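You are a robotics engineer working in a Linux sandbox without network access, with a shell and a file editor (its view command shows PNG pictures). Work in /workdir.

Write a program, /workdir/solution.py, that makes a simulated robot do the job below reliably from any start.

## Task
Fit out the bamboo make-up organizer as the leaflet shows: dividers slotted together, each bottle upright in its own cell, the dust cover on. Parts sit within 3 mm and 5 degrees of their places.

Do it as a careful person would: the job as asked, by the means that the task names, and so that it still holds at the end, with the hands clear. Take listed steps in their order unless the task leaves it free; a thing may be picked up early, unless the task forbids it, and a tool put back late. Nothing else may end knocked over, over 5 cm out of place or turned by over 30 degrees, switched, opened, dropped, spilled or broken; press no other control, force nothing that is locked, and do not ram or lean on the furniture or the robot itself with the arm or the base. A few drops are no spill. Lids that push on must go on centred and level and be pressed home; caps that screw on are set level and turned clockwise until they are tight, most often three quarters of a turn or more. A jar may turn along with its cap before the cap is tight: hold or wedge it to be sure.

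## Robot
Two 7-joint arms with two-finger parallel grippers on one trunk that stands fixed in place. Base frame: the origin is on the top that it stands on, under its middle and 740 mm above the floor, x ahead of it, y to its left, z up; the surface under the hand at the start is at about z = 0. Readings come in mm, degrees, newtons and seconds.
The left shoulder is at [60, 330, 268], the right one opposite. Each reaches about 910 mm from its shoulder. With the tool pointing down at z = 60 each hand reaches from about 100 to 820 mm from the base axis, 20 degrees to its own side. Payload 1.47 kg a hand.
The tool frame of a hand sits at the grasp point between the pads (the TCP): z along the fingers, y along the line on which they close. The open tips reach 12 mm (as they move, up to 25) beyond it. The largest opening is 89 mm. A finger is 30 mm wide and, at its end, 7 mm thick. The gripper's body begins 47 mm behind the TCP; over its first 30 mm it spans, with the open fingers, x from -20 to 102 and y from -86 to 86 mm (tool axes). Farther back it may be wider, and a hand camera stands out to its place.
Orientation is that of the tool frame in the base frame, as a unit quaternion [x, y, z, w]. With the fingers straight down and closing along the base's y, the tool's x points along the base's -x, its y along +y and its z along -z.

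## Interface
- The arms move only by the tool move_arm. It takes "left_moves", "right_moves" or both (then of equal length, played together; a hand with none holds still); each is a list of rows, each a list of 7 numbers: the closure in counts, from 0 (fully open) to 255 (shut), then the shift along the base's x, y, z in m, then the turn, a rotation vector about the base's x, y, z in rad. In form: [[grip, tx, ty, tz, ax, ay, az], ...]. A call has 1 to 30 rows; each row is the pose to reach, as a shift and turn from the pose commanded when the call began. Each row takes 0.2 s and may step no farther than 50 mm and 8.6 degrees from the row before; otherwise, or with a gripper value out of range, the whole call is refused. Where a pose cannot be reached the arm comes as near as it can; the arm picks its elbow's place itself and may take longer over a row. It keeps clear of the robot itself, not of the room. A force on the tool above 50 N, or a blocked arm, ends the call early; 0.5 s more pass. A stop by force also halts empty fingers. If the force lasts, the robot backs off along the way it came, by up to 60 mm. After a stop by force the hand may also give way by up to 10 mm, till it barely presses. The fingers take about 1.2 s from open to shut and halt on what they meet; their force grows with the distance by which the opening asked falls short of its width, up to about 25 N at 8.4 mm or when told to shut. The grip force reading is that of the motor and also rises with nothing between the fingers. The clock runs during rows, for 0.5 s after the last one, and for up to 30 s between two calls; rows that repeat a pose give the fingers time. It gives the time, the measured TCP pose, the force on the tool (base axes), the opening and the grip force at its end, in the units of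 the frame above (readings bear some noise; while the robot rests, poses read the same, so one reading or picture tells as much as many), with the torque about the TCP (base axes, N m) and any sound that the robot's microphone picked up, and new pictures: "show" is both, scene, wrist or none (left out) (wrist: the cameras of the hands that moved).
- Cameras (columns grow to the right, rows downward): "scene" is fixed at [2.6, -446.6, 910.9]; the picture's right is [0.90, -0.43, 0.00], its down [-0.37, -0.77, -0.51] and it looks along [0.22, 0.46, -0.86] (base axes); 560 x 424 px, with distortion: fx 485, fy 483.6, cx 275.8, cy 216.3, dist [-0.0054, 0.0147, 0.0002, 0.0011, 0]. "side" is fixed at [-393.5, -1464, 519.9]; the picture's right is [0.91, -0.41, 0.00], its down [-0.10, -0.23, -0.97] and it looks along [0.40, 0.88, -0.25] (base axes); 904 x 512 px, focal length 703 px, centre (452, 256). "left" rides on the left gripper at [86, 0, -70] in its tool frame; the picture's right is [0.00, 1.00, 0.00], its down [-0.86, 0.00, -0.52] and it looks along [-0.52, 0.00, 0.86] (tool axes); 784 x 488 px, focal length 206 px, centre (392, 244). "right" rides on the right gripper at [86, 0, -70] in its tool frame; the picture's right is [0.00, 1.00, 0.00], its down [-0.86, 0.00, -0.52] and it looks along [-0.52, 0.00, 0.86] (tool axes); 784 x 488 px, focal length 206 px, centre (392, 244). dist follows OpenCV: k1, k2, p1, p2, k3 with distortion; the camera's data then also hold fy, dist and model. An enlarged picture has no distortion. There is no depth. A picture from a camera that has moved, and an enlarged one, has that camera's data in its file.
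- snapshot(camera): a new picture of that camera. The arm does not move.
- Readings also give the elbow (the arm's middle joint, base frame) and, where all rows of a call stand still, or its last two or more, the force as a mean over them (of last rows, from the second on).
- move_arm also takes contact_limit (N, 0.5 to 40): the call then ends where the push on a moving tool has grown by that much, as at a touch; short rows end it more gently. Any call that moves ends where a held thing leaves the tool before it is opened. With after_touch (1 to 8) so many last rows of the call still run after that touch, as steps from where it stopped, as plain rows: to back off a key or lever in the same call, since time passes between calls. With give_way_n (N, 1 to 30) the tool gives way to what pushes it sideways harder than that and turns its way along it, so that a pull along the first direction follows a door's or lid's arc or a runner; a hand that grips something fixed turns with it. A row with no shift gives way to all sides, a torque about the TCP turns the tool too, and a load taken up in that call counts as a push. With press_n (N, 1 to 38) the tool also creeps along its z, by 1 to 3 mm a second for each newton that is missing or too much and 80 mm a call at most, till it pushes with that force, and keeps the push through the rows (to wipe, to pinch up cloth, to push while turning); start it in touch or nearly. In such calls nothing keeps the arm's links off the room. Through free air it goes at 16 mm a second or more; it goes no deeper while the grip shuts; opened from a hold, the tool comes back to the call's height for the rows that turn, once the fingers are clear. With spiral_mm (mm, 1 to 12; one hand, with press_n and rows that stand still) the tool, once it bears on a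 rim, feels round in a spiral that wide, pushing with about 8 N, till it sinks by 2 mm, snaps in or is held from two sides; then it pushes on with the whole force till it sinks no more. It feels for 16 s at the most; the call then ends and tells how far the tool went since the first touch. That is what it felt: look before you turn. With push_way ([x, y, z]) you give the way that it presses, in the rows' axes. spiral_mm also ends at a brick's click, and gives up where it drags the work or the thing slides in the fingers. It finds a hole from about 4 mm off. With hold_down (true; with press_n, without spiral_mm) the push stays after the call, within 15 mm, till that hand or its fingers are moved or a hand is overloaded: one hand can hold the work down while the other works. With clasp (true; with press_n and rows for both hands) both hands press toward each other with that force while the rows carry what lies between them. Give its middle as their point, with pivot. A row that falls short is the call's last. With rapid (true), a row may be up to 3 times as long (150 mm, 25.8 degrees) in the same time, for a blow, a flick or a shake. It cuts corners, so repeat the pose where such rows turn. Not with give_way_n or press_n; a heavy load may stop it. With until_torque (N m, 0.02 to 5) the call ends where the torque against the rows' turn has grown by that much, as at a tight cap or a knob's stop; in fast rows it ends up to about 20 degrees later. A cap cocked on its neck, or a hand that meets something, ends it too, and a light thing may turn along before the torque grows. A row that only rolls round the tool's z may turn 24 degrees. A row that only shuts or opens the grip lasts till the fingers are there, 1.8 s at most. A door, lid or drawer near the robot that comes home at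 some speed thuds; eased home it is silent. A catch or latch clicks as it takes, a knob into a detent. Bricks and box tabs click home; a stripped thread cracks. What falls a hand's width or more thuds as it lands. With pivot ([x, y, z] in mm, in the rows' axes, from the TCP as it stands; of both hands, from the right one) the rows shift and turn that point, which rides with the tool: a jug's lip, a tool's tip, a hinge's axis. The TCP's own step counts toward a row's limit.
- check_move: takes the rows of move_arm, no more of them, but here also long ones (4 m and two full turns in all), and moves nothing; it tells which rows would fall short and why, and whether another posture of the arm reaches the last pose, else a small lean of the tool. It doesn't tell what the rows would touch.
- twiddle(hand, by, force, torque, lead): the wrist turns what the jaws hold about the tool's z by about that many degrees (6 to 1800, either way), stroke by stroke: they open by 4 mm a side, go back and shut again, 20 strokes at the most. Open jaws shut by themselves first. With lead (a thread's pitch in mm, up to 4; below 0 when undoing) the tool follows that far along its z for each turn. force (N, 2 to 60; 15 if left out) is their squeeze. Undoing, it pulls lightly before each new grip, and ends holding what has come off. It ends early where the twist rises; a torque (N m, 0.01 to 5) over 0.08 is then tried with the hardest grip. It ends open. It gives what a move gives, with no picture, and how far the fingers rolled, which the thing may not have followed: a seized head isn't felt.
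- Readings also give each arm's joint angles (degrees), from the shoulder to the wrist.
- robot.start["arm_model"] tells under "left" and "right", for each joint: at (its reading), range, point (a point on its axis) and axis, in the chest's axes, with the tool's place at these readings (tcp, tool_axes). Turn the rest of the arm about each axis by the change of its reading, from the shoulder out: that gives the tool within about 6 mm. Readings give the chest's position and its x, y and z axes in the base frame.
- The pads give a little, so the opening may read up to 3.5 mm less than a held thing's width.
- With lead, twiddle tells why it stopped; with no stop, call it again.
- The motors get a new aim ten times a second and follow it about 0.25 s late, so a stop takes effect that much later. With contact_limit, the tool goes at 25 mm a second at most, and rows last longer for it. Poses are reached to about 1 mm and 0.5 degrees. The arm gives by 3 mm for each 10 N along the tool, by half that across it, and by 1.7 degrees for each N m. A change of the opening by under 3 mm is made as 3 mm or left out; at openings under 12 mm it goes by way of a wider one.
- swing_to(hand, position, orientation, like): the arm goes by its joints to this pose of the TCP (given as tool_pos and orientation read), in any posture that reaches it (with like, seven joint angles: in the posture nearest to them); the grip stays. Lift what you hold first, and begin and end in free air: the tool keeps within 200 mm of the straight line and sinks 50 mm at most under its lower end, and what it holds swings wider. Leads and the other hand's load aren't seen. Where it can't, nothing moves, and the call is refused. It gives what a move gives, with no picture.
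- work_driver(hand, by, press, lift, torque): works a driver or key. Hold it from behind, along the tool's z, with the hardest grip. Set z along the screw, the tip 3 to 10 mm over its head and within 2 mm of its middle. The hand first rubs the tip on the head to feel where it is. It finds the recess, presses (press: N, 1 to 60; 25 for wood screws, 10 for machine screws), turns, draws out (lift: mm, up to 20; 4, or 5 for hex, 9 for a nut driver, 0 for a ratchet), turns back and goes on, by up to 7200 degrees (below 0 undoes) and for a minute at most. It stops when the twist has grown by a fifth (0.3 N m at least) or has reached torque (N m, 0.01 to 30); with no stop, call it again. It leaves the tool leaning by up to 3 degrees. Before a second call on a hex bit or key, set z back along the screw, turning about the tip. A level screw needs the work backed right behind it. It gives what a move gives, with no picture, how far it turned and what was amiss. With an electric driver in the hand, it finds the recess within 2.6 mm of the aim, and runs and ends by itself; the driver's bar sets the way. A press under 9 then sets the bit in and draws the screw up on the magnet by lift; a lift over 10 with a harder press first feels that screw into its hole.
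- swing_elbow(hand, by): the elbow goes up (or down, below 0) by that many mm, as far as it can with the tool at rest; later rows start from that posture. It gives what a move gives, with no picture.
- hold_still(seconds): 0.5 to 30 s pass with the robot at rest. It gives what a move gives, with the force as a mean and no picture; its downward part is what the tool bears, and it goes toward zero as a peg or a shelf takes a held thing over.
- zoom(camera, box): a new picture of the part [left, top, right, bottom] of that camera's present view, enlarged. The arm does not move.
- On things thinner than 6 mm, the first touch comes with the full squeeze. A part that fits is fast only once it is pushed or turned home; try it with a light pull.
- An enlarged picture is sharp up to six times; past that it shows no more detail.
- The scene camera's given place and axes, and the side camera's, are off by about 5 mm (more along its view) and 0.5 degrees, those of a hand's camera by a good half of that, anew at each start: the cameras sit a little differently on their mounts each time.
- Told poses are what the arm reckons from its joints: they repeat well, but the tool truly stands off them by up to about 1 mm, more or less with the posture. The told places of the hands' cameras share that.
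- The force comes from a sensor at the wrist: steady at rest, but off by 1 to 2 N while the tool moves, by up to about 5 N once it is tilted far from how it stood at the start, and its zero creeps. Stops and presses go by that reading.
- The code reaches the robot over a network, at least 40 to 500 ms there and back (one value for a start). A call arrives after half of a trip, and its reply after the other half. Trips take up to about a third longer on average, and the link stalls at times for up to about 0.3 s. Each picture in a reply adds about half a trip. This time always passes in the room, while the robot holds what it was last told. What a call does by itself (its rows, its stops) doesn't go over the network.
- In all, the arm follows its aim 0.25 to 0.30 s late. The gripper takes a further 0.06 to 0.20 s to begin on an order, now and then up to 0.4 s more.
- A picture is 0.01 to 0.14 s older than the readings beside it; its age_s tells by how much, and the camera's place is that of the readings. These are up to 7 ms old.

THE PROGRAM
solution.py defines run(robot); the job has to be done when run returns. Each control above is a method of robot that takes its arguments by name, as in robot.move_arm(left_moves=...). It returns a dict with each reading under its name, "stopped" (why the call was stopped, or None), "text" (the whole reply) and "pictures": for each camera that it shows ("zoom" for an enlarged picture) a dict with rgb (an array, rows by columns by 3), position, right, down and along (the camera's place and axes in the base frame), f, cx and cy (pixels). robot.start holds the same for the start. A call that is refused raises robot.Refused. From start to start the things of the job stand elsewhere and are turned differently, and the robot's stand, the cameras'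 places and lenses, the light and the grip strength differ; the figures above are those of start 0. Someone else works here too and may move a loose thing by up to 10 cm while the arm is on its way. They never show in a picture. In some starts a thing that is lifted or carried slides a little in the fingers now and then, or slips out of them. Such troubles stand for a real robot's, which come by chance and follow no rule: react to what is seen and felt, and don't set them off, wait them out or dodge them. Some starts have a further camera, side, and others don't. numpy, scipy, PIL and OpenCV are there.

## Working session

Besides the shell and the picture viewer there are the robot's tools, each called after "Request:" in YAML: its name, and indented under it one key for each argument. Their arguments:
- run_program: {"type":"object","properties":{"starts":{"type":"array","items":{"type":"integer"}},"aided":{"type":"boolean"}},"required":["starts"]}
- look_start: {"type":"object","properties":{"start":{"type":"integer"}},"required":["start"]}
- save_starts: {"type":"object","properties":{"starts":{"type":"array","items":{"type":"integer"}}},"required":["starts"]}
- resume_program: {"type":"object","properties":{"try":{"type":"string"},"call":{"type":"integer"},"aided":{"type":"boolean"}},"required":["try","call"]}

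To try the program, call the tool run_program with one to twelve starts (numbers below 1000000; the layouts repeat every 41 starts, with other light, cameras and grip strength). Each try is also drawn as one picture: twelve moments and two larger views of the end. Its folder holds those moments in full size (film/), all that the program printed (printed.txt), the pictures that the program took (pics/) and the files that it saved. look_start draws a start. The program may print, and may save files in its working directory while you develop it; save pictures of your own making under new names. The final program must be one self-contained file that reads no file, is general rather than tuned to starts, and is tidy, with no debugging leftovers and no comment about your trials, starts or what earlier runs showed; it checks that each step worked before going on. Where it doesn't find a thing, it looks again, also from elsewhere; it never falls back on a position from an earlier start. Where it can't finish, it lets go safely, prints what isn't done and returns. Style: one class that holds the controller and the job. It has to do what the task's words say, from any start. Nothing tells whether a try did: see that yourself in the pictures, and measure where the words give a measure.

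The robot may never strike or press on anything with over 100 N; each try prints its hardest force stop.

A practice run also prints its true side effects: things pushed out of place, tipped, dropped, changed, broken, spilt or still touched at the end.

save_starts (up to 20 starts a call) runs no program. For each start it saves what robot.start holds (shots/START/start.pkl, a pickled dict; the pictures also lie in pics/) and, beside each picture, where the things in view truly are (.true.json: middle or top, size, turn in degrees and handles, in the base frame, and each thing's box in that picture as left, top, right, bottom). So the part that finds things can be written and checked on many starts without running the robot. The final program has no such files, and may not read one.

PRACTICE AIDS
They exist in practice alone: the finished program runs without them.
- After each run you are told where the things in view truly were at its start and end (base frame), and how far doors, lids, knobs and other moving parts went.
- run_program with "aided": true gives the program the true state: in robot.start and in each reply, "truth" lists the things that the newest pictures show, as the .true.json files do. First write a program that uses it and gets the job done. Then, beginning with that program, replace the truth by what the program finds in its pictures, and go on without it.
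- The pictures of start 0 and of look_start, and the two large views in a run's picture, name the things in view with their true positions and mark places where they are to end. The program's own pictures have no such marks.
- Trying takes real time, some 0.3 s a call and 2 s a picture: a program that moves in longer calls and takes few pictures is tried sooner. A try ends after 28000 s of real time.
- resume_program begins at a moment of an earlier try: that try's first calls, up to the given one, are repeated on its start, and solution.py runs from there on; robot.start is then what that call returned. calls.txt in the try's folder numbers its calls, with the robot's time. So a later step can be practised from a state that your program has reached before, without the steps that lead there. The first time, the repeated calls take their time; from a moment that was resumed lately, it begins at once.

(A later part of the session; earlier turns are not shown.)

```bash
cd /workdir && wc -l dev/src/*.py && cat dev/src/d_control.py
```

```text
  192 dev/src/a_geometry.py
  117 dev/src/b_things.py
  338 dev/src/c_vision.py
  322 dev/src/d_control.py
  333 dev/src/e_find.py
  441 dev/src/f_job.py
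 1743 total

# ---------------------------------------------------------------- the robot and its job

ROW_SHIFT, ROW_TURN = 35.0, 8.0
CARRY_HEIGHT = 100.0
OPEN = 88.0
MAX_SPAN = 635.0
FOUND = 0.5
MAX_TRIES = 10
MEETING_PLACE = (330.0, 0.0, 200.0)
# Where a hand may wait: bearing and distance from its shoulder, and height.
PARKING = ((80, 430, 260), (100, 430, 260), (120, 430, 260), (60, 430, 260), (30, 400, 330), (0, 330, 480),
           (-20, 300, 520))


class OrganizerJob:
    def __init__(self, robot):
        self.robot = robot
        self.hands = [Record(name=name, side=side, shoulder=np.array([60.0, 330.0 * side, 268.0]), opening=OPEN,
                             mount=Record(pose=np.eye(4)), load=None, parked=False)
                      for name, side in (('left', 1), ('right', -1))]
        self.note(robot.start)
        for hand in self.hands:
            first = self.view_from(hand, robot.start['pictures'][hand.name])
            hand.camera = Record(pose=inv(hand.tool) @ first.told, focal=first.focal, centre=first.centre,
                                 size=np.array(first.rgb.shape[1::-1]))
        self.fixtures = [Record(shape=POST, pose=np.eye(4))]
        self.fixtures += [Record(shape=PILLAR, pose=frame(hand.shoulder * (1, 1, 0))) for hand in self.hands]
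        self.leaflet = Record(shape=LEAFLET, pose=None)
        self.tray = Record(shape=TRAY, pose=None)
        self.holder = Record(shape=HOLDER, pose=None)
        self.table = self.latest_view = None
        self.parts = self.list_parts()

    @staticmethod
    def list_parts():
        """The parts in the leaflet's order, with their seats in the tray's frame.

        A part is pinched, `width` across, with the fingertips `tip` above its foot, at one of the `spots` along it.
        """
        def part(name, kind, paint, form, seat, period, width, tip, spots=(0,), rack_row=None):
            return Record(name=name, kind=kind, paint=paint, shape=form, seat=seat, period=period, width=width,
                          tip=tip, spots=spots, rack_row=rack_row, pose=None, last_seen=None, done=False, failed=[])

        parts = [part(f'long divider {n + 1}', 'divider', 'walnut', LONG, level(x, 0, 90, FLOOR), 180, 5, 13,
                      (0, -46, 46, -55, 55), RACK_ROWS[1 - n]) for n, x in enumerate(LONG_SLOTS)]
        parts += [part(f'short divider {n + 1}', 'divider', 'maple', SHORT, level(0, y, 0, FLOOR), 360, 5, 13,
                       (-8, 41), RACK_ROWS[3 - n]) for n, y in enumerate(SHORT_SLOTS)]
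        for kind, x, period, width, tip in (('foundation', -49, 180, 19, 54), ('lacquer', -8, 180, 16, 52),
                                            ('serum', 41, 0, 20, 51.5)):
            parts += [part(f'{paint} {kind}', kind, paint, bottle_shape(kind, paint), level(x, y, 0, FLOOR), period,
                           width, tip) for paint, y in zip(COLOURS[kind], CELL_ROWS)]
        return parts + [part('dust cover', 'cover', 'wood', COVER, level(0, 0, 0, FLOOR), 180, 24, 90)]

    # ------------------------------------------------------------ moving

    def note(self, reading):
        """Takes in what the robot tells about its hands."""
        self.reading = reading
        for hand in self.hands:
            place, turn, force, hand.gap, hand.joints = (reading[f'{hand.name}_{key}'] for key in (
                'tool_pos', 'orientation', 'contact_force', 'opening', 'joint angles'))
            hand.tool, hand.force = frame(place, Rotation.from_quat(turn).as_matrix()), np.array(force, float)
            if hand.load:
                hand.load.pose = hand.tool @ hand.hold

    @staticmethod
    def rows(hand, poses):
        """The robot's rows for the poses; their turns run on past half a circle."""
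        grip = int(np.interp(hand.opening, (0, 8.1, 15.9, 26.1, 46.8, 68.1, 88), (255, 230, 210, 180, 120, 60, 0)))
        rows, before = [], np.zeros(3)
        for pose in poses:
            turn = np.radians(untwist(pose @ inv(hand.tool))[3:])
            before = min(turn, turn * (1 - 2 * np.pi / max(norm(turn), 1e-6)), key=lambda way: norm(way - before))
            rows.append([grip, *((pose[:3, 3] - hand.tool[:3, 3]) / 1000).tolist(), *before.tolist()])
        return {hand.name + '_moves': rows}

    def play(self, hand, poses, **options):
        """Takes the hand through poses that lie a row apart; tells whether it got to the last, with its load."""
        hand.parked = False
        for first in range(0, len(poses), 20):
            batch = poses[first:first + 20]
            batch = self.line(hand.tool, batch[0]) + batch[1:]
            self.note(self.robot.move_arm(**self.rows(hand, batch), **options))
            if hand.load and not self.holds(hand):
                self.catch_up_with_load(hand)
                return False
            off = untwist(inv(batch[-1]) @ hand.tool)
            if self.reading['stopped'] or norm(off[:3]) > 8 or norm(off[3:]) > 3:
                return False
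        return True

    @staticmethod
    def holds(hand):
        return -3.8 < hand.gap - hand.width < 2

    def catch_up_with_load(self, hand):
        """The fingers have closed further: the load has dropped, or has slid till they hold a thinner part of it."""
        self.note(self.robot.hold_still(seconds=0.5))
        if hand.gap < 2:
            self.lose(hand.load)
            hand.load = None
        else:
            self.say('NARROWED', hand.gap)
            hand.width = hand.gap
            self.measure_load(hand, slid=26)

    def set_fingers(self, hand, opening):
        hand.opening = opening
        self.play(hand, [hand.tool] * 3)

    @staticmethod
    def line(start, end, stride=ROW_SHIFT):
        shift, turn = end[:3, 3] - start[:3, 3], untwist(end @ inv(start))[3:]
        count = int(np.ceil(max(norm(shift) / stride, norm(turn) / ROW_TURN, 1.001) - 0.01))
        return [frame(start[:3, 3] + t * shift, twist(np.r_[0, 0, 0, t * turn])[:3, :3] @ start[:3, :3])
                for t in np.arange(1, count + 1) / count]

    def slide(self, hand, end, stride=ROW_SHIFT):
        return self.play(hand, self.line(hand.tool, end, stride) + [end] * 2)

    def feel(self, hand, end, limit=4):
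        """Goes straight and slowly toward a pose; tells whether the tool met nothing on the way."""
        return self.play(hand, self.line(hand.tool, end, 5) + [end], contact_limit=limit)

    def settle(self, hand, end, within=0.4):
        """Works off what the arm is short of a pose close by."""
        for _ in range(4):
            off = untwist(inv(end) @ hand.tool)
            if norm(off[:3]) < within and norm(off[3:]) < within / 2:
                break
            if not self.play(hand, [end @ twist(0.25 * off)] * 3):
                return False
        return True

    @staticmethod
    def roll(hand, tool):
        """How far the camera is turned from pointing away from the shoulder; the last joint ends at about 180."""
        angle = wrap(heading_of(tool) - bearing(wrist_of(tool) - hand.shoulder))
        if tool is hand.tool:
            joint = hand.side * hand.joints[6]
            return joint + wrap(angle - joint)
        return angle

    def strain(self, hand, tool):
        """Grows as the arm nears the ends of its range; infinite beyond them."""
        wrist, roll = wrist_of(tool), abs(self.roll(hand, tool))
        span, to_other = norm(wrist - hand.shoulder), norm(wrist[:2] - hand.shoulder[:2] * (1, -1))
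        if not 150 < span < MAX_SPAN or roll > 160:
            return np.inf
        return (roll / 110) ** 4 + sum(max(excess, 0) ** 2 for excess in (
            (span - 480) / 80, (260 - span) / 50, (300 - to_other) / 70))

    def sweep(self, hand, start, end, bulge, first_roll):
        """Poses along a line, or an arc if it bulges sideways, with the wrist rolling the way that it can."""
        a, b = start[:3, 3], end[:3, 3]
        side = np.cross((0, 0, 1), b - a) * bulge
        leans = [inv(spin('z', heading_of(tool))) @ frame((0, 0, 0), tool[:3, :3]) for tool in (start, end)]
        lean = untwist(leans[1] @ inv(leans[0]))

        def place(t):
            return a + t * (b - a) + 4 * t * (1 - t) * side

        stations = wrist_of(start), *map(place, (0.25, 0.5, 0.75)), wrist_of(end)
        turn = wrap(np.diff([bearing(p - hand.shoulder) for p in stations])).sum() + self.roll(hand, end) - first_roll
        count = int(np.ceil(max(np.hypot(norm(b - a), 4 * norm(side)) / ROW_SHIFT,
                                (abs(turn) + norm(lean)) / ROW_TURN, 1e-6)))
        return [frame(place(t)) @ spin('z', heading_of(start) + t * turn) @ twist(t * lean) @ leans[0]
                for t in np.arange(1, count + 1) / count]

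    def things(self, *but):
        """All whose place is known, except those named."""
        bodies = [self.leaflet, *self.fixtures, self.tray, self.holder, *self.parts]
        return [b for b in bodies if b.pose is not None and not any(b is other for other in but)]

    def cloud(self, *but):
        return np.vstack([carry(body.pose, body.shape.cloud) for body in self.things(*but)])

    def wall_gap(self, points):
        return WALL_BEHIND_LEAFLET - carry(inv(self.leaflet.pose), points)[:, 1].max()

    def room(self, tool, opening, cloud, load=None):
        """The least distance from the hand, and from a load given as (shape, hold), to anything else."""
        boxes = hand_blocks(opening)
        corners = carry(tool, boxes[:, np.array(list(itertools.product((0, 1), repeat=3))), range(3)].reshape(-1, 3))
        gaps = [corners[:, 2].min() + 3, self.wall_gap(corners)]
        for pose, solids in [(tool, boxes)] + ([(tool @ load[1], load[0].box[None])] if load else []):
            local = carry(inv(pose), cloud)
            near = ((local > solids[:, 0].min(0) - 25) & (local < solids[:, 1].max(0) + 25)).all(1)
            gaps.append(gap_to(solids, local[near]))
        return min(gaps)

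    def routes(self, hand, start, end, opening, cloud, load=None):
        """Clear ways that rise, cross and sink, as poses a row apart; first those short and well off the shoulder."""
        lowest, options = min(max(start[2, 3], end[2, 3]), 200), []
        longest = max(MAX_SPAN, *(norm(wrist_of(tool) - hand.shoulder) + 20 for tool in (start, end)))
        off_wall = min(130, self.wall_gap([wrist_of(start), wrist_of(end)]) - 5)
        for extra, bulge in itertools.product((0, 30, 70, 130, 200), (0, 0.2, -0.2, 0.45, -0.45)):
            up, over = (raised(tool, max(lowest + extra - tool[2, 3], 0)) for tool in (start, end))
            way = self.sweep(hand, up, over, bulge, self.roll(hand, start))
            wrists = np.array([wrist_of(tool) for tool in way])
            arms = wrists - hand.shoulder
            if extra and np.allclose([up, over], [start, end]):
                continue
            if norm(arms, axis=1).max() < longest and abs(bearing(arms.T)).max() < 145 \
                    and self.wall_gap(wrists) > off_wall:
                cost = extra / 50 + 3 * abs(bulge) + max(300 - norm(arms[:, :2], axis=1).min(), 0) / 40
                options.append((cost, self.line(start, up) + way + self.line(over, end)))
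        ends = min(self.room(tool, opening, cloud, load) for tool in (start, end))
        tight = []
        for _, way in sorted(options, key=first_of):
            room = min(self.room(tool, opening, cloud, load) for tool in way)
            if room >= np.clip(ends - 1, 0.5, 18):
                yield way + [end]
            elif room >= 8:
                tight.append(way + [end])
        yield from tight

    def in_reach(self, hand, poses):
        return 'fall short' not in self.robot.check_move(**self.rows(hand, thinned(poses, 30)))['text']

    def make_way_for(self, hand):
        """Parks the other hand, and tells whether that is now out of the way."""
        return all(self.park(other) for other in self.hands if other is not hand)

    def travel(self, hand, end, opening=None):
        """Takes the hand to a pose through free air; tells whether it got there."""
        return self.make_way_for(hand) and self.cross(hand, end, opening)

    @staticmethod
    def bulk(hand):
        """The hand's opening, and its load as (shape, hold), as `room` takes them."""
        return (hand.width, (hand.load.shape, hand.hold)) if hand.load else (hand.opening, None)

    def cross(self, hand, end, opening=None):
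        width, load = self.bulk(hand)
        opening = hand.opening if load or opening is None else opening
        for remedy in (None, self.raise_elbow, self.step_clear):
            if remedy is None or remedy(hand):
                routes = self.routes(hand, hand.tool, end, max(width, opening), self.cloud(hand.load), load)
                for way in itertools.islice(routes, 3):
                    if self.in_reach(hand, way):
                        hand.opening = opening
                        return self.play(hand, way)
        return False

    def raise_elbow(self, hand):
        """Tells whether the elbow moved."""
        before = self.reading[hand.name + '_elbow']
        self.note(self.robot.swing_elbow(hand=hand.name, by=300))
        return norm(np.subtract(self.reading[hand.name + '_elbow'], before)) > 15

    def step_clear(self, hand):
        """Steps aside if the robot's body or the other arm keeps the hand from rising; tells whether it did."""
        if self.in_reach(hand, [raised(hand.tool, 40)]):
            return False
        away = bearing(min((hand.tool[:3, 3] - other.shoulder for other in self.hands), key=norm))
        cloud, (width, load) = self.cloud(hand.load), self.bulk(hand)
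        need = np.clip(self.room(hand.tool, width, cloud, load) - 1, 0.5, 10)
        for rise, turn in itertools.product((60, 25), (0, 45, -45, 90, -90)):
            way = self.line(hand.tool, frame(60 * unit(away + turn) + (0, 0, rise)) @ hand.tool, 10)
            if min(self.room(tool, width, cloud, load) for tool in way) >= need and self.in_reach(hand, way):
                self.say('STEP CLEAR', hand.name, rise, turn)
                return self.play(hand, way)
        return False

    def park(self, hand):
        """Takes an empty hand out to its own side, or else high up, where it is in nobody's way."""
        if not (hand.parked or hand.load):
            spots = [frame(hand.shoulder * (1, 1, 0) + distance * unit(hand.side * angle) + (0, 0, height))
                     @ pointing_down(hand.side * angle) for angle, distance, height in PARKING]
            if not any(self.is_free(spot) and self.cross(hand, spot) for spot in spots):
                self.say('NO PARKING', hand.name)
                self.step_clear(hand)
            self.raise_elbow(hand)
            hand.parked = hand.tool[2, 3] > 180
        return hand.parked

    def is_free(self, tool):
        """Whether the open hand has room to spare in this pose."""
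        return self.room(tool, OPEN, self.cloud()) > 15 and self.wall_gap([wrist_of(tool)]) > 130

    def hands_for(self, place):
        """The hand with a load, or else both, the one that has it easier first."""
        return [hand for hand in self.hands if hand.load] or sorted(
            self.hands, key=lambda hand: norm(place[:2] - hand.shoulder[:2]) + 150 * hand.parked)

    # ------------------------------------------------------------ looking

    @staticmethod
    def view_from(hand, picture):
        axes = Rotation.from_matrix(np.array([picture['right'], picture['down'], picture['along']]).T).as_matrix()
        return Record(rgb=picture['rgb'], told=frame(picture['position'], axes), mount=hand.mount, focal=picture['f'],
                      centre=np.array([picture['cx'], picture['cy']]) - 0.5, tool=hand.tool,
                      opening=hand.gap, cache={})

    def look(self, hand, *bodies, margin=25):
        """A picture from the hand's camera, enlarged to the bodies or else to what lies clear of the fingers."""
        camera = hand.camera
        low, high = camera.size * (0.2, 0), camera.size * (0.8, 0.6)
        if bodies:
            points = np.vstack([carry(body.pose, body.shape.edges[::3, :3]) for body in bodies])
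            points = points[:, None] + block((-margin, margin), (-margin, margin), [0])
            local = carry(inv(hand.tool @ camera.pose @ hand.mount.pose), points.reshape(-1, 3))
            pixels = camera.centre + camera.focal * local[:, :2] / np.maximum(local[:, 2:], 20)
            low = pixels.min(0).clip(0, camera.size * 0.7 - 80)
            high = pixels.max(0).clip(low + 80, camera.size * (1, 0.7))
        reply = self.robot.zoom(camera=hand.name, box=[int(v) for v in (*low, *high)])
        self.latest_view = self.view_from(hand, reply['pictures']['zoom'])
        return self.latest_view

    def look_down_at(self, hand, place, height, rolls):
        """Brings the camera over a place, or as near as the shoulder allows, with the first wrist roll in reach."""
        outward = np.asarray(place) - hand.shoulder[:2]
        place = hand.shoulder[:2] + outward * max(1, 270 / norm(outward))
        for roll in rolls:
            heading = bearing(outward) + roll
            tool = frame((*(place - (86 - 0.2 * (height + 40)) * unit(heading)[:2]), height)) @ pointing_down(heading)
            if self.strain(hand, tool) < np.inf and self.is_free(tool) and self.travel(hand, tool, OPEN):
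                return True
        return False
```

```bash
cd /workdir && cat dev/src/e_find.py
```

```text
    # ------------------------------------------------------------ finding things

    def find_leaflet(self, views):
        facing = [level(*(620 * unit(angle))[:2], angle - 90 + yaw)
                  for angle in (-30, -10, 10, 30) for yaw in range(-60, 61, 5)]
        score, pose = max((search(SHEET, [pose @ spin('z', yaw) for yaw in (-2, 0, 2)], views, [], disc(18, 6), 6)[0]
                           for _, pose in search(SHEET, facing, views, [], disc(150, 15), 15)[:5]), key=first_of)
        sheet = Record(shape=SHEET, pose=pose)
        fit(sheet, views, [], (20, 20, 0, 0, 0, 5), 8)
        self.leaflet.pose = sheet.pose if score > 0.6 else None
        return score > 0.6

    def survey(self):
        """Pictures of the whole work area from above."""
        views = []
        for hand in self.hands:
            for x, y, heading in ((330, 330, 0), (330, 450, 135), (270, 300, 90), (240, 0, -90), (200, 130, -140)):
                tool = frame((x, y * hand.side, 320)) @ pointing_down(heading * hand.side)
                if self.is_free(tool) and self.travel(hand, tool, OPEN):
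                    views.append(self.look(hand))
        return views

    @staticmethod
    def match(form, guesses, views, others, span, step):
        """The best of the poses guessed for a thing that rests on something level, as (rating, pose)."""
        views = best_views(views, carry(guesses[0], form.middle), others) or views[-1:]
        return best_fit(form, guesses, views, others, disc(span, step), step, ON_TABLE)

    def spot(self, form, guesses, views, others, span, step):
        """The best match of a shape among groups of guessed poses, as (rating, pose)."""
        return best_apart(form, [self.match(form, group, views, others, span, step) for group in guesses], others)

    def at_patches(self, paint, height, radius, stances, views, others):
        """For each of the likeliest patches of a paint, the poses of a thing there in all of the stances."""
        return [[level(*place) @ stance for stance in stances]
                for place in colour_spots(paint, height, radius, views, others, self.table, 5 if radius < 30 else 2)]

    def contents(self):
        return [part for part in self.parts if part.pose is not None and lies_over(self.tray, part.pose[:3, 3])
                and not any(hand.load is part for hand in self.hands)]

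    def move_tray(self, pose):
        for part in self.contents():
            part.pose = pose @ inv(self.tray.pose) @ part.pose
        self.tray.pose = pose

    def find_tray(self, views):
        """Finds the tray; if it was seen before, it is taken to have turned by less than a right angle."""
        others = self.things(self.tray, *self.contents())
        guesses = self.at_patches('wood', 30, 70, [spin('z', yaw) for yaw in range(0, 180, 6)], views, others)
        score, pose = self.spot(TRAY, guesses, views, others, 30, 5)
        if score < FOUND:
            return False
        if self.tray.pose is not None and abs(wrap(yaw_of(pose) - yaw_of(self.tray.pose))) > 90:
            pose = pose @ spin('z', 180)
        self.move_tray(pose)
        return True

    def calibrate(self, hand, earlier):
        """Learns how the camera sits on the hand by looking at the tray from all round; gives those views."""
        views, others = [], self.things(self.tray)
        for height, rolls in ((215, (-115, -95, -75)), (160, (-40, -20, -60)), (215, (40, 60, 20)),
                              (160, (115, 95, 75))):
            if self.look_down_at(hand, self.tray.pose[:2, 3], height, rolls):
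                views.append(self.look(hand, self.tray))
        far = best_views([view for view in earlier if view.mount is hand.mount], self.tray.pose[:3, 3], others)
        if len(views) >= 3:
            share = fit_mount(self.tray, views + far, others, hand.mount)
            self.say('calibrate', hand.name, len(views), len(far), share, untwist(hand.mount.pose))
            if share > 0.85:
                return views
        hand.mount.pose = np.eye(4)
        return None

    def racked(self):
        return [part for part in self.parts if part.rack_row is not None]

    def put_at(self, part, pose):
        """Notes where a part is; for a racked one the pose is its holder's."""
        if part.rack_row is None:
            part.pose = pose
            return
        self.holder.pose = pose
        for divider in self.racked():
            divider.pose = pose @ frame((0, divider.rack_row, FLOOR))

    def of_kind(self, kind):
        return [part for part in self.parts if part.kind == kind]

    def landed(self, pose):
        """The pose, given as on the table, raised onto the tray or the holder if it lies over one."""
        place = pose[:3, 3]
        if lies_over(self.tray, place):
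            return raised(pose, FLOOR if stands(pose) else RIM)
        return raised(pose, (FLOOR if abs(pose[2, 2]) > 0.3 else RACK_POSTS) * lies_over(self.holder, place))

    def spot_on_tray(self, part, views, others):
        """The best match of a bottle that has fallen onto the tray, where it may rest at any slant."""
        form, tray, middle = part.shape, self.tray.pose, frame(part.shape.middle)
        guesses = [tray @ level(0, 0, yaw, z) for yaw in range(0, part.period or 1, 30) for z in (FLOOR, RIM)]
        guesses += [tray @ frame((0, 0, 52)) @ spin('ZYZ', turn) @ inv(middle)
                    for turn in block(range(0, 360, 30), (30, 58, 88), range(0, part.period or 1, 90))]
        all_over = block(range(-78, 79, 6), range(-90, 91, 6), [0]) @ tray[:3, :3].T
        rough = search(form, guesses, views, others, all_over, 6)
        turns = block((-12, 0, 12), (-12, 0, 12), (-25, 0, 25) if part.period else [0])
        shifts = block(range(-6, 7, 3), range(-6, 7, 3), range(-12, 21, 4))
        found = [best_fit(form, [pose @ middle @ spin('XYZ', turn) @ inv(middle) for turn in turns], views, others,
                          shifts, 3, (4, 4, 4, 8, 8, 8)) for _, pose in rough[:10]]
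        return best_apart(form, found, others)

    def spot_fallen(self, part, views, others):
        """The best match of a part that has moved or fallen, where it was lost or elsewhere, standing or lying.

        The table comes first. Glare may hide a lying foundation's shade, and the tray's many edges may mimic a part.
        """
        thin = part.kind == 'divider'
        falls = {'divider': ((90, 0), (60, 0), (120, 0)), 'serum': ((90, 0),)}.get(part.kind, ((90, 0), (0, 90)))
        stances = [np.eye(4)] + [grounded(part.shape, spin('xy', fall)) for fall in falls]
        guesses = [[level(*part.last_seen[:2, 3], yaw_of(part.last_seen))]]
        for stance in stances:
            turns = [spin('z', yaw) @ stance for yaw in range(0, 360, 6 if thin else 15)]
            for paint, height in [(part.paint, 20)] if stands(stance) else [(part.paint, 10), ('any', 0)]:
                guesses += self.at_patches(paint, height, 35 if thin else 18, turns, views, others)[:2]
        found = [self.spot(part.shape, [[self.landed(pose) for pose in group]], views, others,
                           *((32, 4) if thin else (27, 3))) for group in guesses]
        glare = 0.08 * (part.kind == 'foundation')
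        on_table = max(((score + glare * (not stands(pose)), pose) for score, pose in found
                        if not any(lies_over(body, pose[:3, 3], 11) for body in (self.tray, self.leaflet))),
                       key=first_of, default=(0, None))
        if on_table[0] >= FOUND:
            return on_table
        score, pose = max(found, key=first_of) if thin else self.spot_on_tray(part, views, others)
        return score - 0.15, pose

    def spot_cover(self, part, views, others):
        """The best match of the cover, by its knob. It stands free of all else, unless it was lost at the tray."""
        at_tray = part.last_seen is not None and lies_over(self.tray, part.last_seen[:3, 3], 100)
        taken = KDTree(self.cloud(part)[:, :2])
        guesses = [[self.landed(pose)] for pose, in self.at_patches('wood', 104, 12, [np.eye(4)], views, others)
                   if at_tray or taken.query(pose[:2, 3])[0] > 55]
        score, pose = self.spot(KNOB, guesses, views, others, 12, 2)
        _, pose = self.match(COVER, [pose @ spin('z', yaw) for yaw in range(0, 180, 2)], views, others, 2, 2)
        return score, pose

    def find(self, part, views):
        """Looks for a part all over the views, and tells whether it is there.

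        At first any foundation that is not yet accounted for will do, as their shades lie close together.
        """
        others = self.things(part)
        if part.rack_row is not None:
            middle = np.mean([p.rack_row for p in self.racked() if p.paint == part.paint])
            stances = [spin('z', yaw) @ frame((0, -middle, 0)) for yaw in range(0, 360, 6)]
            guesses = self.at_patches(part.paint, 30, 45, stances, views, others)
            score, pose = self.spot(rack_shape(self.racked()), guesses, views, others, 35, 5)
        elif part.kind == 'cover':
            score, pose = self.spot_cover(part, views, others)
        elif part.last_seen is not None:
            score, pose = self.spot_fallen(part, views, others)
        else:
            stances = [spin('z', yaw) for yaw in range(0, part.period or 1, 20)]
            alike = self.of_kind(part.kind) if part.kind == 'foundation' else [part]
            score, pose = max((self.spot(like.shape, self.at_patches(like.paint, 25, 18, stances, views, others),
                                         views, others, 12, 3) for like in alike), key=first_of)
        self.say('find', part.name, score, untwist(pose))
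        if score >= FOUND:
            self.put_at(part, pose)
        return score >= FOUND

    def look_around(self, seek, last_seen=None):
        """Takes ever more pictures, first near the pose last seen, till `seek` finds what it wants in them."""
        views, place = [], np.zeros(2) if last_seen is None else last_seen[:2, 3]
        hands = self.hands_for(place)
        stops = [(hand, place, 260, rolls) for hand in hands if last_seen is not None
                 for rolls in ((0, 40, -40, 80), (90, -90, 110, -110))]
        stops += [(hand, np.array([x, y * hand.side]), 300, (0, 60, -60, 110, -110))
                  for hand in hands for x, y in itertools.product((60, 260, 460), (130, 420))]
        for stop in stops:
            if self.look_down_at(*stop):
                views.append(self.look(stop[0]))
                if seek(views[-2:]):
                    return True
        return seek(views)

    def lose(self, part):
        """Forgets where a part is, and with a racked one where its rack is."""
        for lost in [part] if part.rack_row is None else self.racked() + [self.holder]:
            lost.last_seen, lost.pose, lost.done = lost.pose, None, False

    def locate(self, views=()):
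        """Finds all the parts whose place is not known; those of clearest colour first."""
        order = sorted(self.parts, key=lambda part: part.paint in ('beige', 'brown', 'cream', 'wood'))
        for part in order if views else ():
            if part.pose is None:
                self.find(part, views)
        for part in order:
            if part.pose is None and not self.look_around(lambda more: self.find(part, more), part.last_seen):
                raise RuntimeError(f'the {part.name} was not found')

    def close_views(self, body, asides, height):
        """Views of a thing from over points that lie so far to its side, where a hand can get there."""
        views = []
        for aside in asides:
            place = carry(body.pose, body.shape.middle)[:2] + aside * unit(yaw_of(body.pose) + 90)[:2]
            for hand in self.hands_for(place):
                if self.look_down_at(hand, place, height, (0, 50, -50, 100, -100)):
                    views.append(self.look(hand, body))
                    break
        return views

    @staticmethod
    def spot_divider(part, views, others):
        """The best match of a loose divider in views of its faces.

        It may stand or lie, askew or not, which its outline shows; its notches then show which way round it is.
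        """
        form, middle = part.shape, frame(part.shape.middle)
        start = level(*carry(part.pose, form.middle)[:2], yaw_of(part.pose))
        axes = start[:3, :3]
        guesses = [start @ grounded(form, spin('ZYX', turn))
                   for turn in block(range(-6, 7, 3), range(-28, 29, 4), range(0, 180, 30))]
        shifts = block(range(-12, 13, 4), range(-21, 22, 3), range(0, 43, 3)) @ axes.T
        _, pose = best_fit(form, guesses, views, others, shifts, 3, (4, 4, 4, 10, 4, 4), axes)
        flips = [np.eye(4)] + [spin(axis, 180) for axis in ('z' if stands(pose) else 'xyz')]
        shifts = block(range(-18, 19), (-1, 0, 1), (-1, 0, 1)) @ pose[:3, :3].T
        return max((best_fit(form, [pose @ middle @ flip @ inv(middle)], views, others, shifts, 1,
                             (2, 2, 2, 4, 2, 2), axes) for flip in flips), key=first_of)

    def study(self, part, surroundings, spot):
        """Measures a part that may rest askew from two sides; tells whether it is there."""
        views = self.close_views(surroundings, (85, -85), 150)
        score, pose = spot(part, views, self.things(part)) if views else (0, None)
        self.say('study', score, len(views))
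        if score > FOUND:
            part.pose = pose
        return score > FOUND

    def inspect(self, part):
        """Confirms a part from close by, seeking it anew if it is not where it was."""
        for _ in range(4):
            self.locate()
            upright = part.pose[2, 2] > 0.99 and part.pose[2, 3] < FLOOR + 4
            if part.kind == 'divider' and part.rack_row is None:
                there = self.study(part, part, self.spot_divider)
            elif part.kind in COLOURS and lies_over(self.tray, part.pose[:3, 3]) and not upright:
                there = self.study(part, self.tray, self.spot_on_tray)
            else:
                there = any(self.recheck(part, view) for view in self.close_views(part, [0], 200))
            if there:
                return
            self.lose(part)
        raise RuntimeError(f'the {part.name} could not be seen closely')

    def paleness(self, part):
        """How pale a foundation's shade is, judged by its richest pixels, which are free of glare."""
        self.inspect(part)
        view = self.latest_view
        points, paints = skin_in_sight(view, part, self.things(part))
        shoulder = carry(part.pose, block(range(-7, 8, 2), [*range(-15, -10), *range(11, 16)], [50]))
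        points = np.vstack([points[paints == part.paint], shoulder[in_sight(view, shoulder, [], part)]])
        tone = np.array(tones(view, project(view, points)[0]))
        hue, saturation, light = np.median(tone[:, tone[1] >= np.percentile(tone[1], 60)], axis=1)
        self.say('tone', hue, saturation, light)
        return hue + (light - saturation) / 2

    def sort_foundations(self):
        """Tells the foundations apart by their order in paleness, which no colour cast upsets."""
        seen = [(self.paleness(part), part.pose) for part in self.of_kind('foundation')]
        for part, (_, pose) in zip(self.of_kind('foundation'), sorted(seen, key=first_of, reverse=True)):
            part.pose = pose

    def take_stock(self):
        """Finds everything, and calibrates both cameras on the way."""
        views = [self.view_from(hand, self.robot.start['pictures'][hand.name]) for hand in self.hands]
        while not self.find_leaflet(views):
            if len(views) > 4:
                raise RuntimeError('the leaflet was not found, so the free room is unknown')
            for hand in self.hands:
                self.slide(hand, raised(hand.tool, 70))
                views.append(self.view_from(hand, self.robot.snapshot(camera=hand.name)['pictures'][hand.name]))
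        for hand in self.hands:
            self.slide(hand, raised(hand.tool, max(320 - hand.tool[2, 3], 0)))
        views += self.survey()
        self.table = table_outline(views)
        if not (self.find_tray(views) or self.look_around(self.find_tray)):
            raise RuntimeError('the tray was not found')
        for hand in self.hands[::-1]:
            close = self.calibrate(hand, views) or (self.look_around(self.find_tray, self.tray.pose)
                                                    and self.calibrate(hand, []))
            if not close:
                raise RuntimeError(f'the {hand.name} camera could not be calibrated')
            views += close
        ways = [self.tray.pose, self.tray.pose @ spin('z', 180)]
        self.tray.pose = max(ways, key=lambda pose: rating(Record(shape=RIBS, pose=pose), close, [self.tray]))
        self.locate(views)
        self.sort_foundations()

    def recheck_tray(self, hand):
        """Refines the tray's pose from a close view; tells whether it is still there."""
        view, others = self.look(hand, self.tray, margin=8), self.things(self.tray)
        seen = Record(shape=TRAY, pose=self.match(TRAY, [self.tray.pose], [view], others, 3, 1.5)[1])
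        share = fit(seen, [view], others, ON_TABLE, 1)
        self.say('tray', share, untwist(inv(self.tray.pose) @ seen.pose)[[0, 1, 5]])
        if share > 0.65:
            self.move_tray(seen.pose)
        return share > 0.65

    def recheck(self, part, view):
        """Refines the pose of a part at rest from a close view; tells whether it is still there.

        A loose divider is seen edge-on here, which does not show where it is along its length.
        """
        if part.rack_row is not None:
            form, body, others = rack_shape(self.racked()), self.holder, self.things(self.holder, *self.racked())
        else:
            form, body, others = part.shape, part, self.things(part)
        yaws = {'cover': range(-6, 7, 2), 'divider': (-3, 0, 3)}.get(part.kind, (-12, 0, 12))
        guesses = [frame(body.pose[:3, 3], (spin('z', yaw) @ body.pose)[:3, :3]) for yaw in yaws]
        if part.kind == 'divider' and body is part:
            axes = spin('z', yaw_of(part.pose))[:3, :3]
            score, pose = best_fit(form, guesses, [view], others, block([0], range(-3, 4), [0]) @ axes.T, 1,
                                   (0, 2, 0, 0, 0, 2), axes)
        else:
            score, pose = self.match(form, guesses, [view], others, 9, 1.5)
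            if score < FOUND:
                score, pose = max((score + 0.1, pose), self.match(form, guesses, [view], others, 45, 3), key=first_of)
        if part.kind in ('foundation', 'lacquer') and stands(pose):
            askew = self.match(form, [pose @ spin('z', yaw) for yaw in range(30, 151, 15)], [view], others, 3, 1.5)
            score, pose = askew if askew[0] > score + 0.03 else (score, pose)
        self.say('recheck', part.name, score, untwist(inv(body.pose) @ pose)[[0, 1, 5]])
        if score >= 0.45:
            self.put_at(part, pose)
        return score >= 0.45
```

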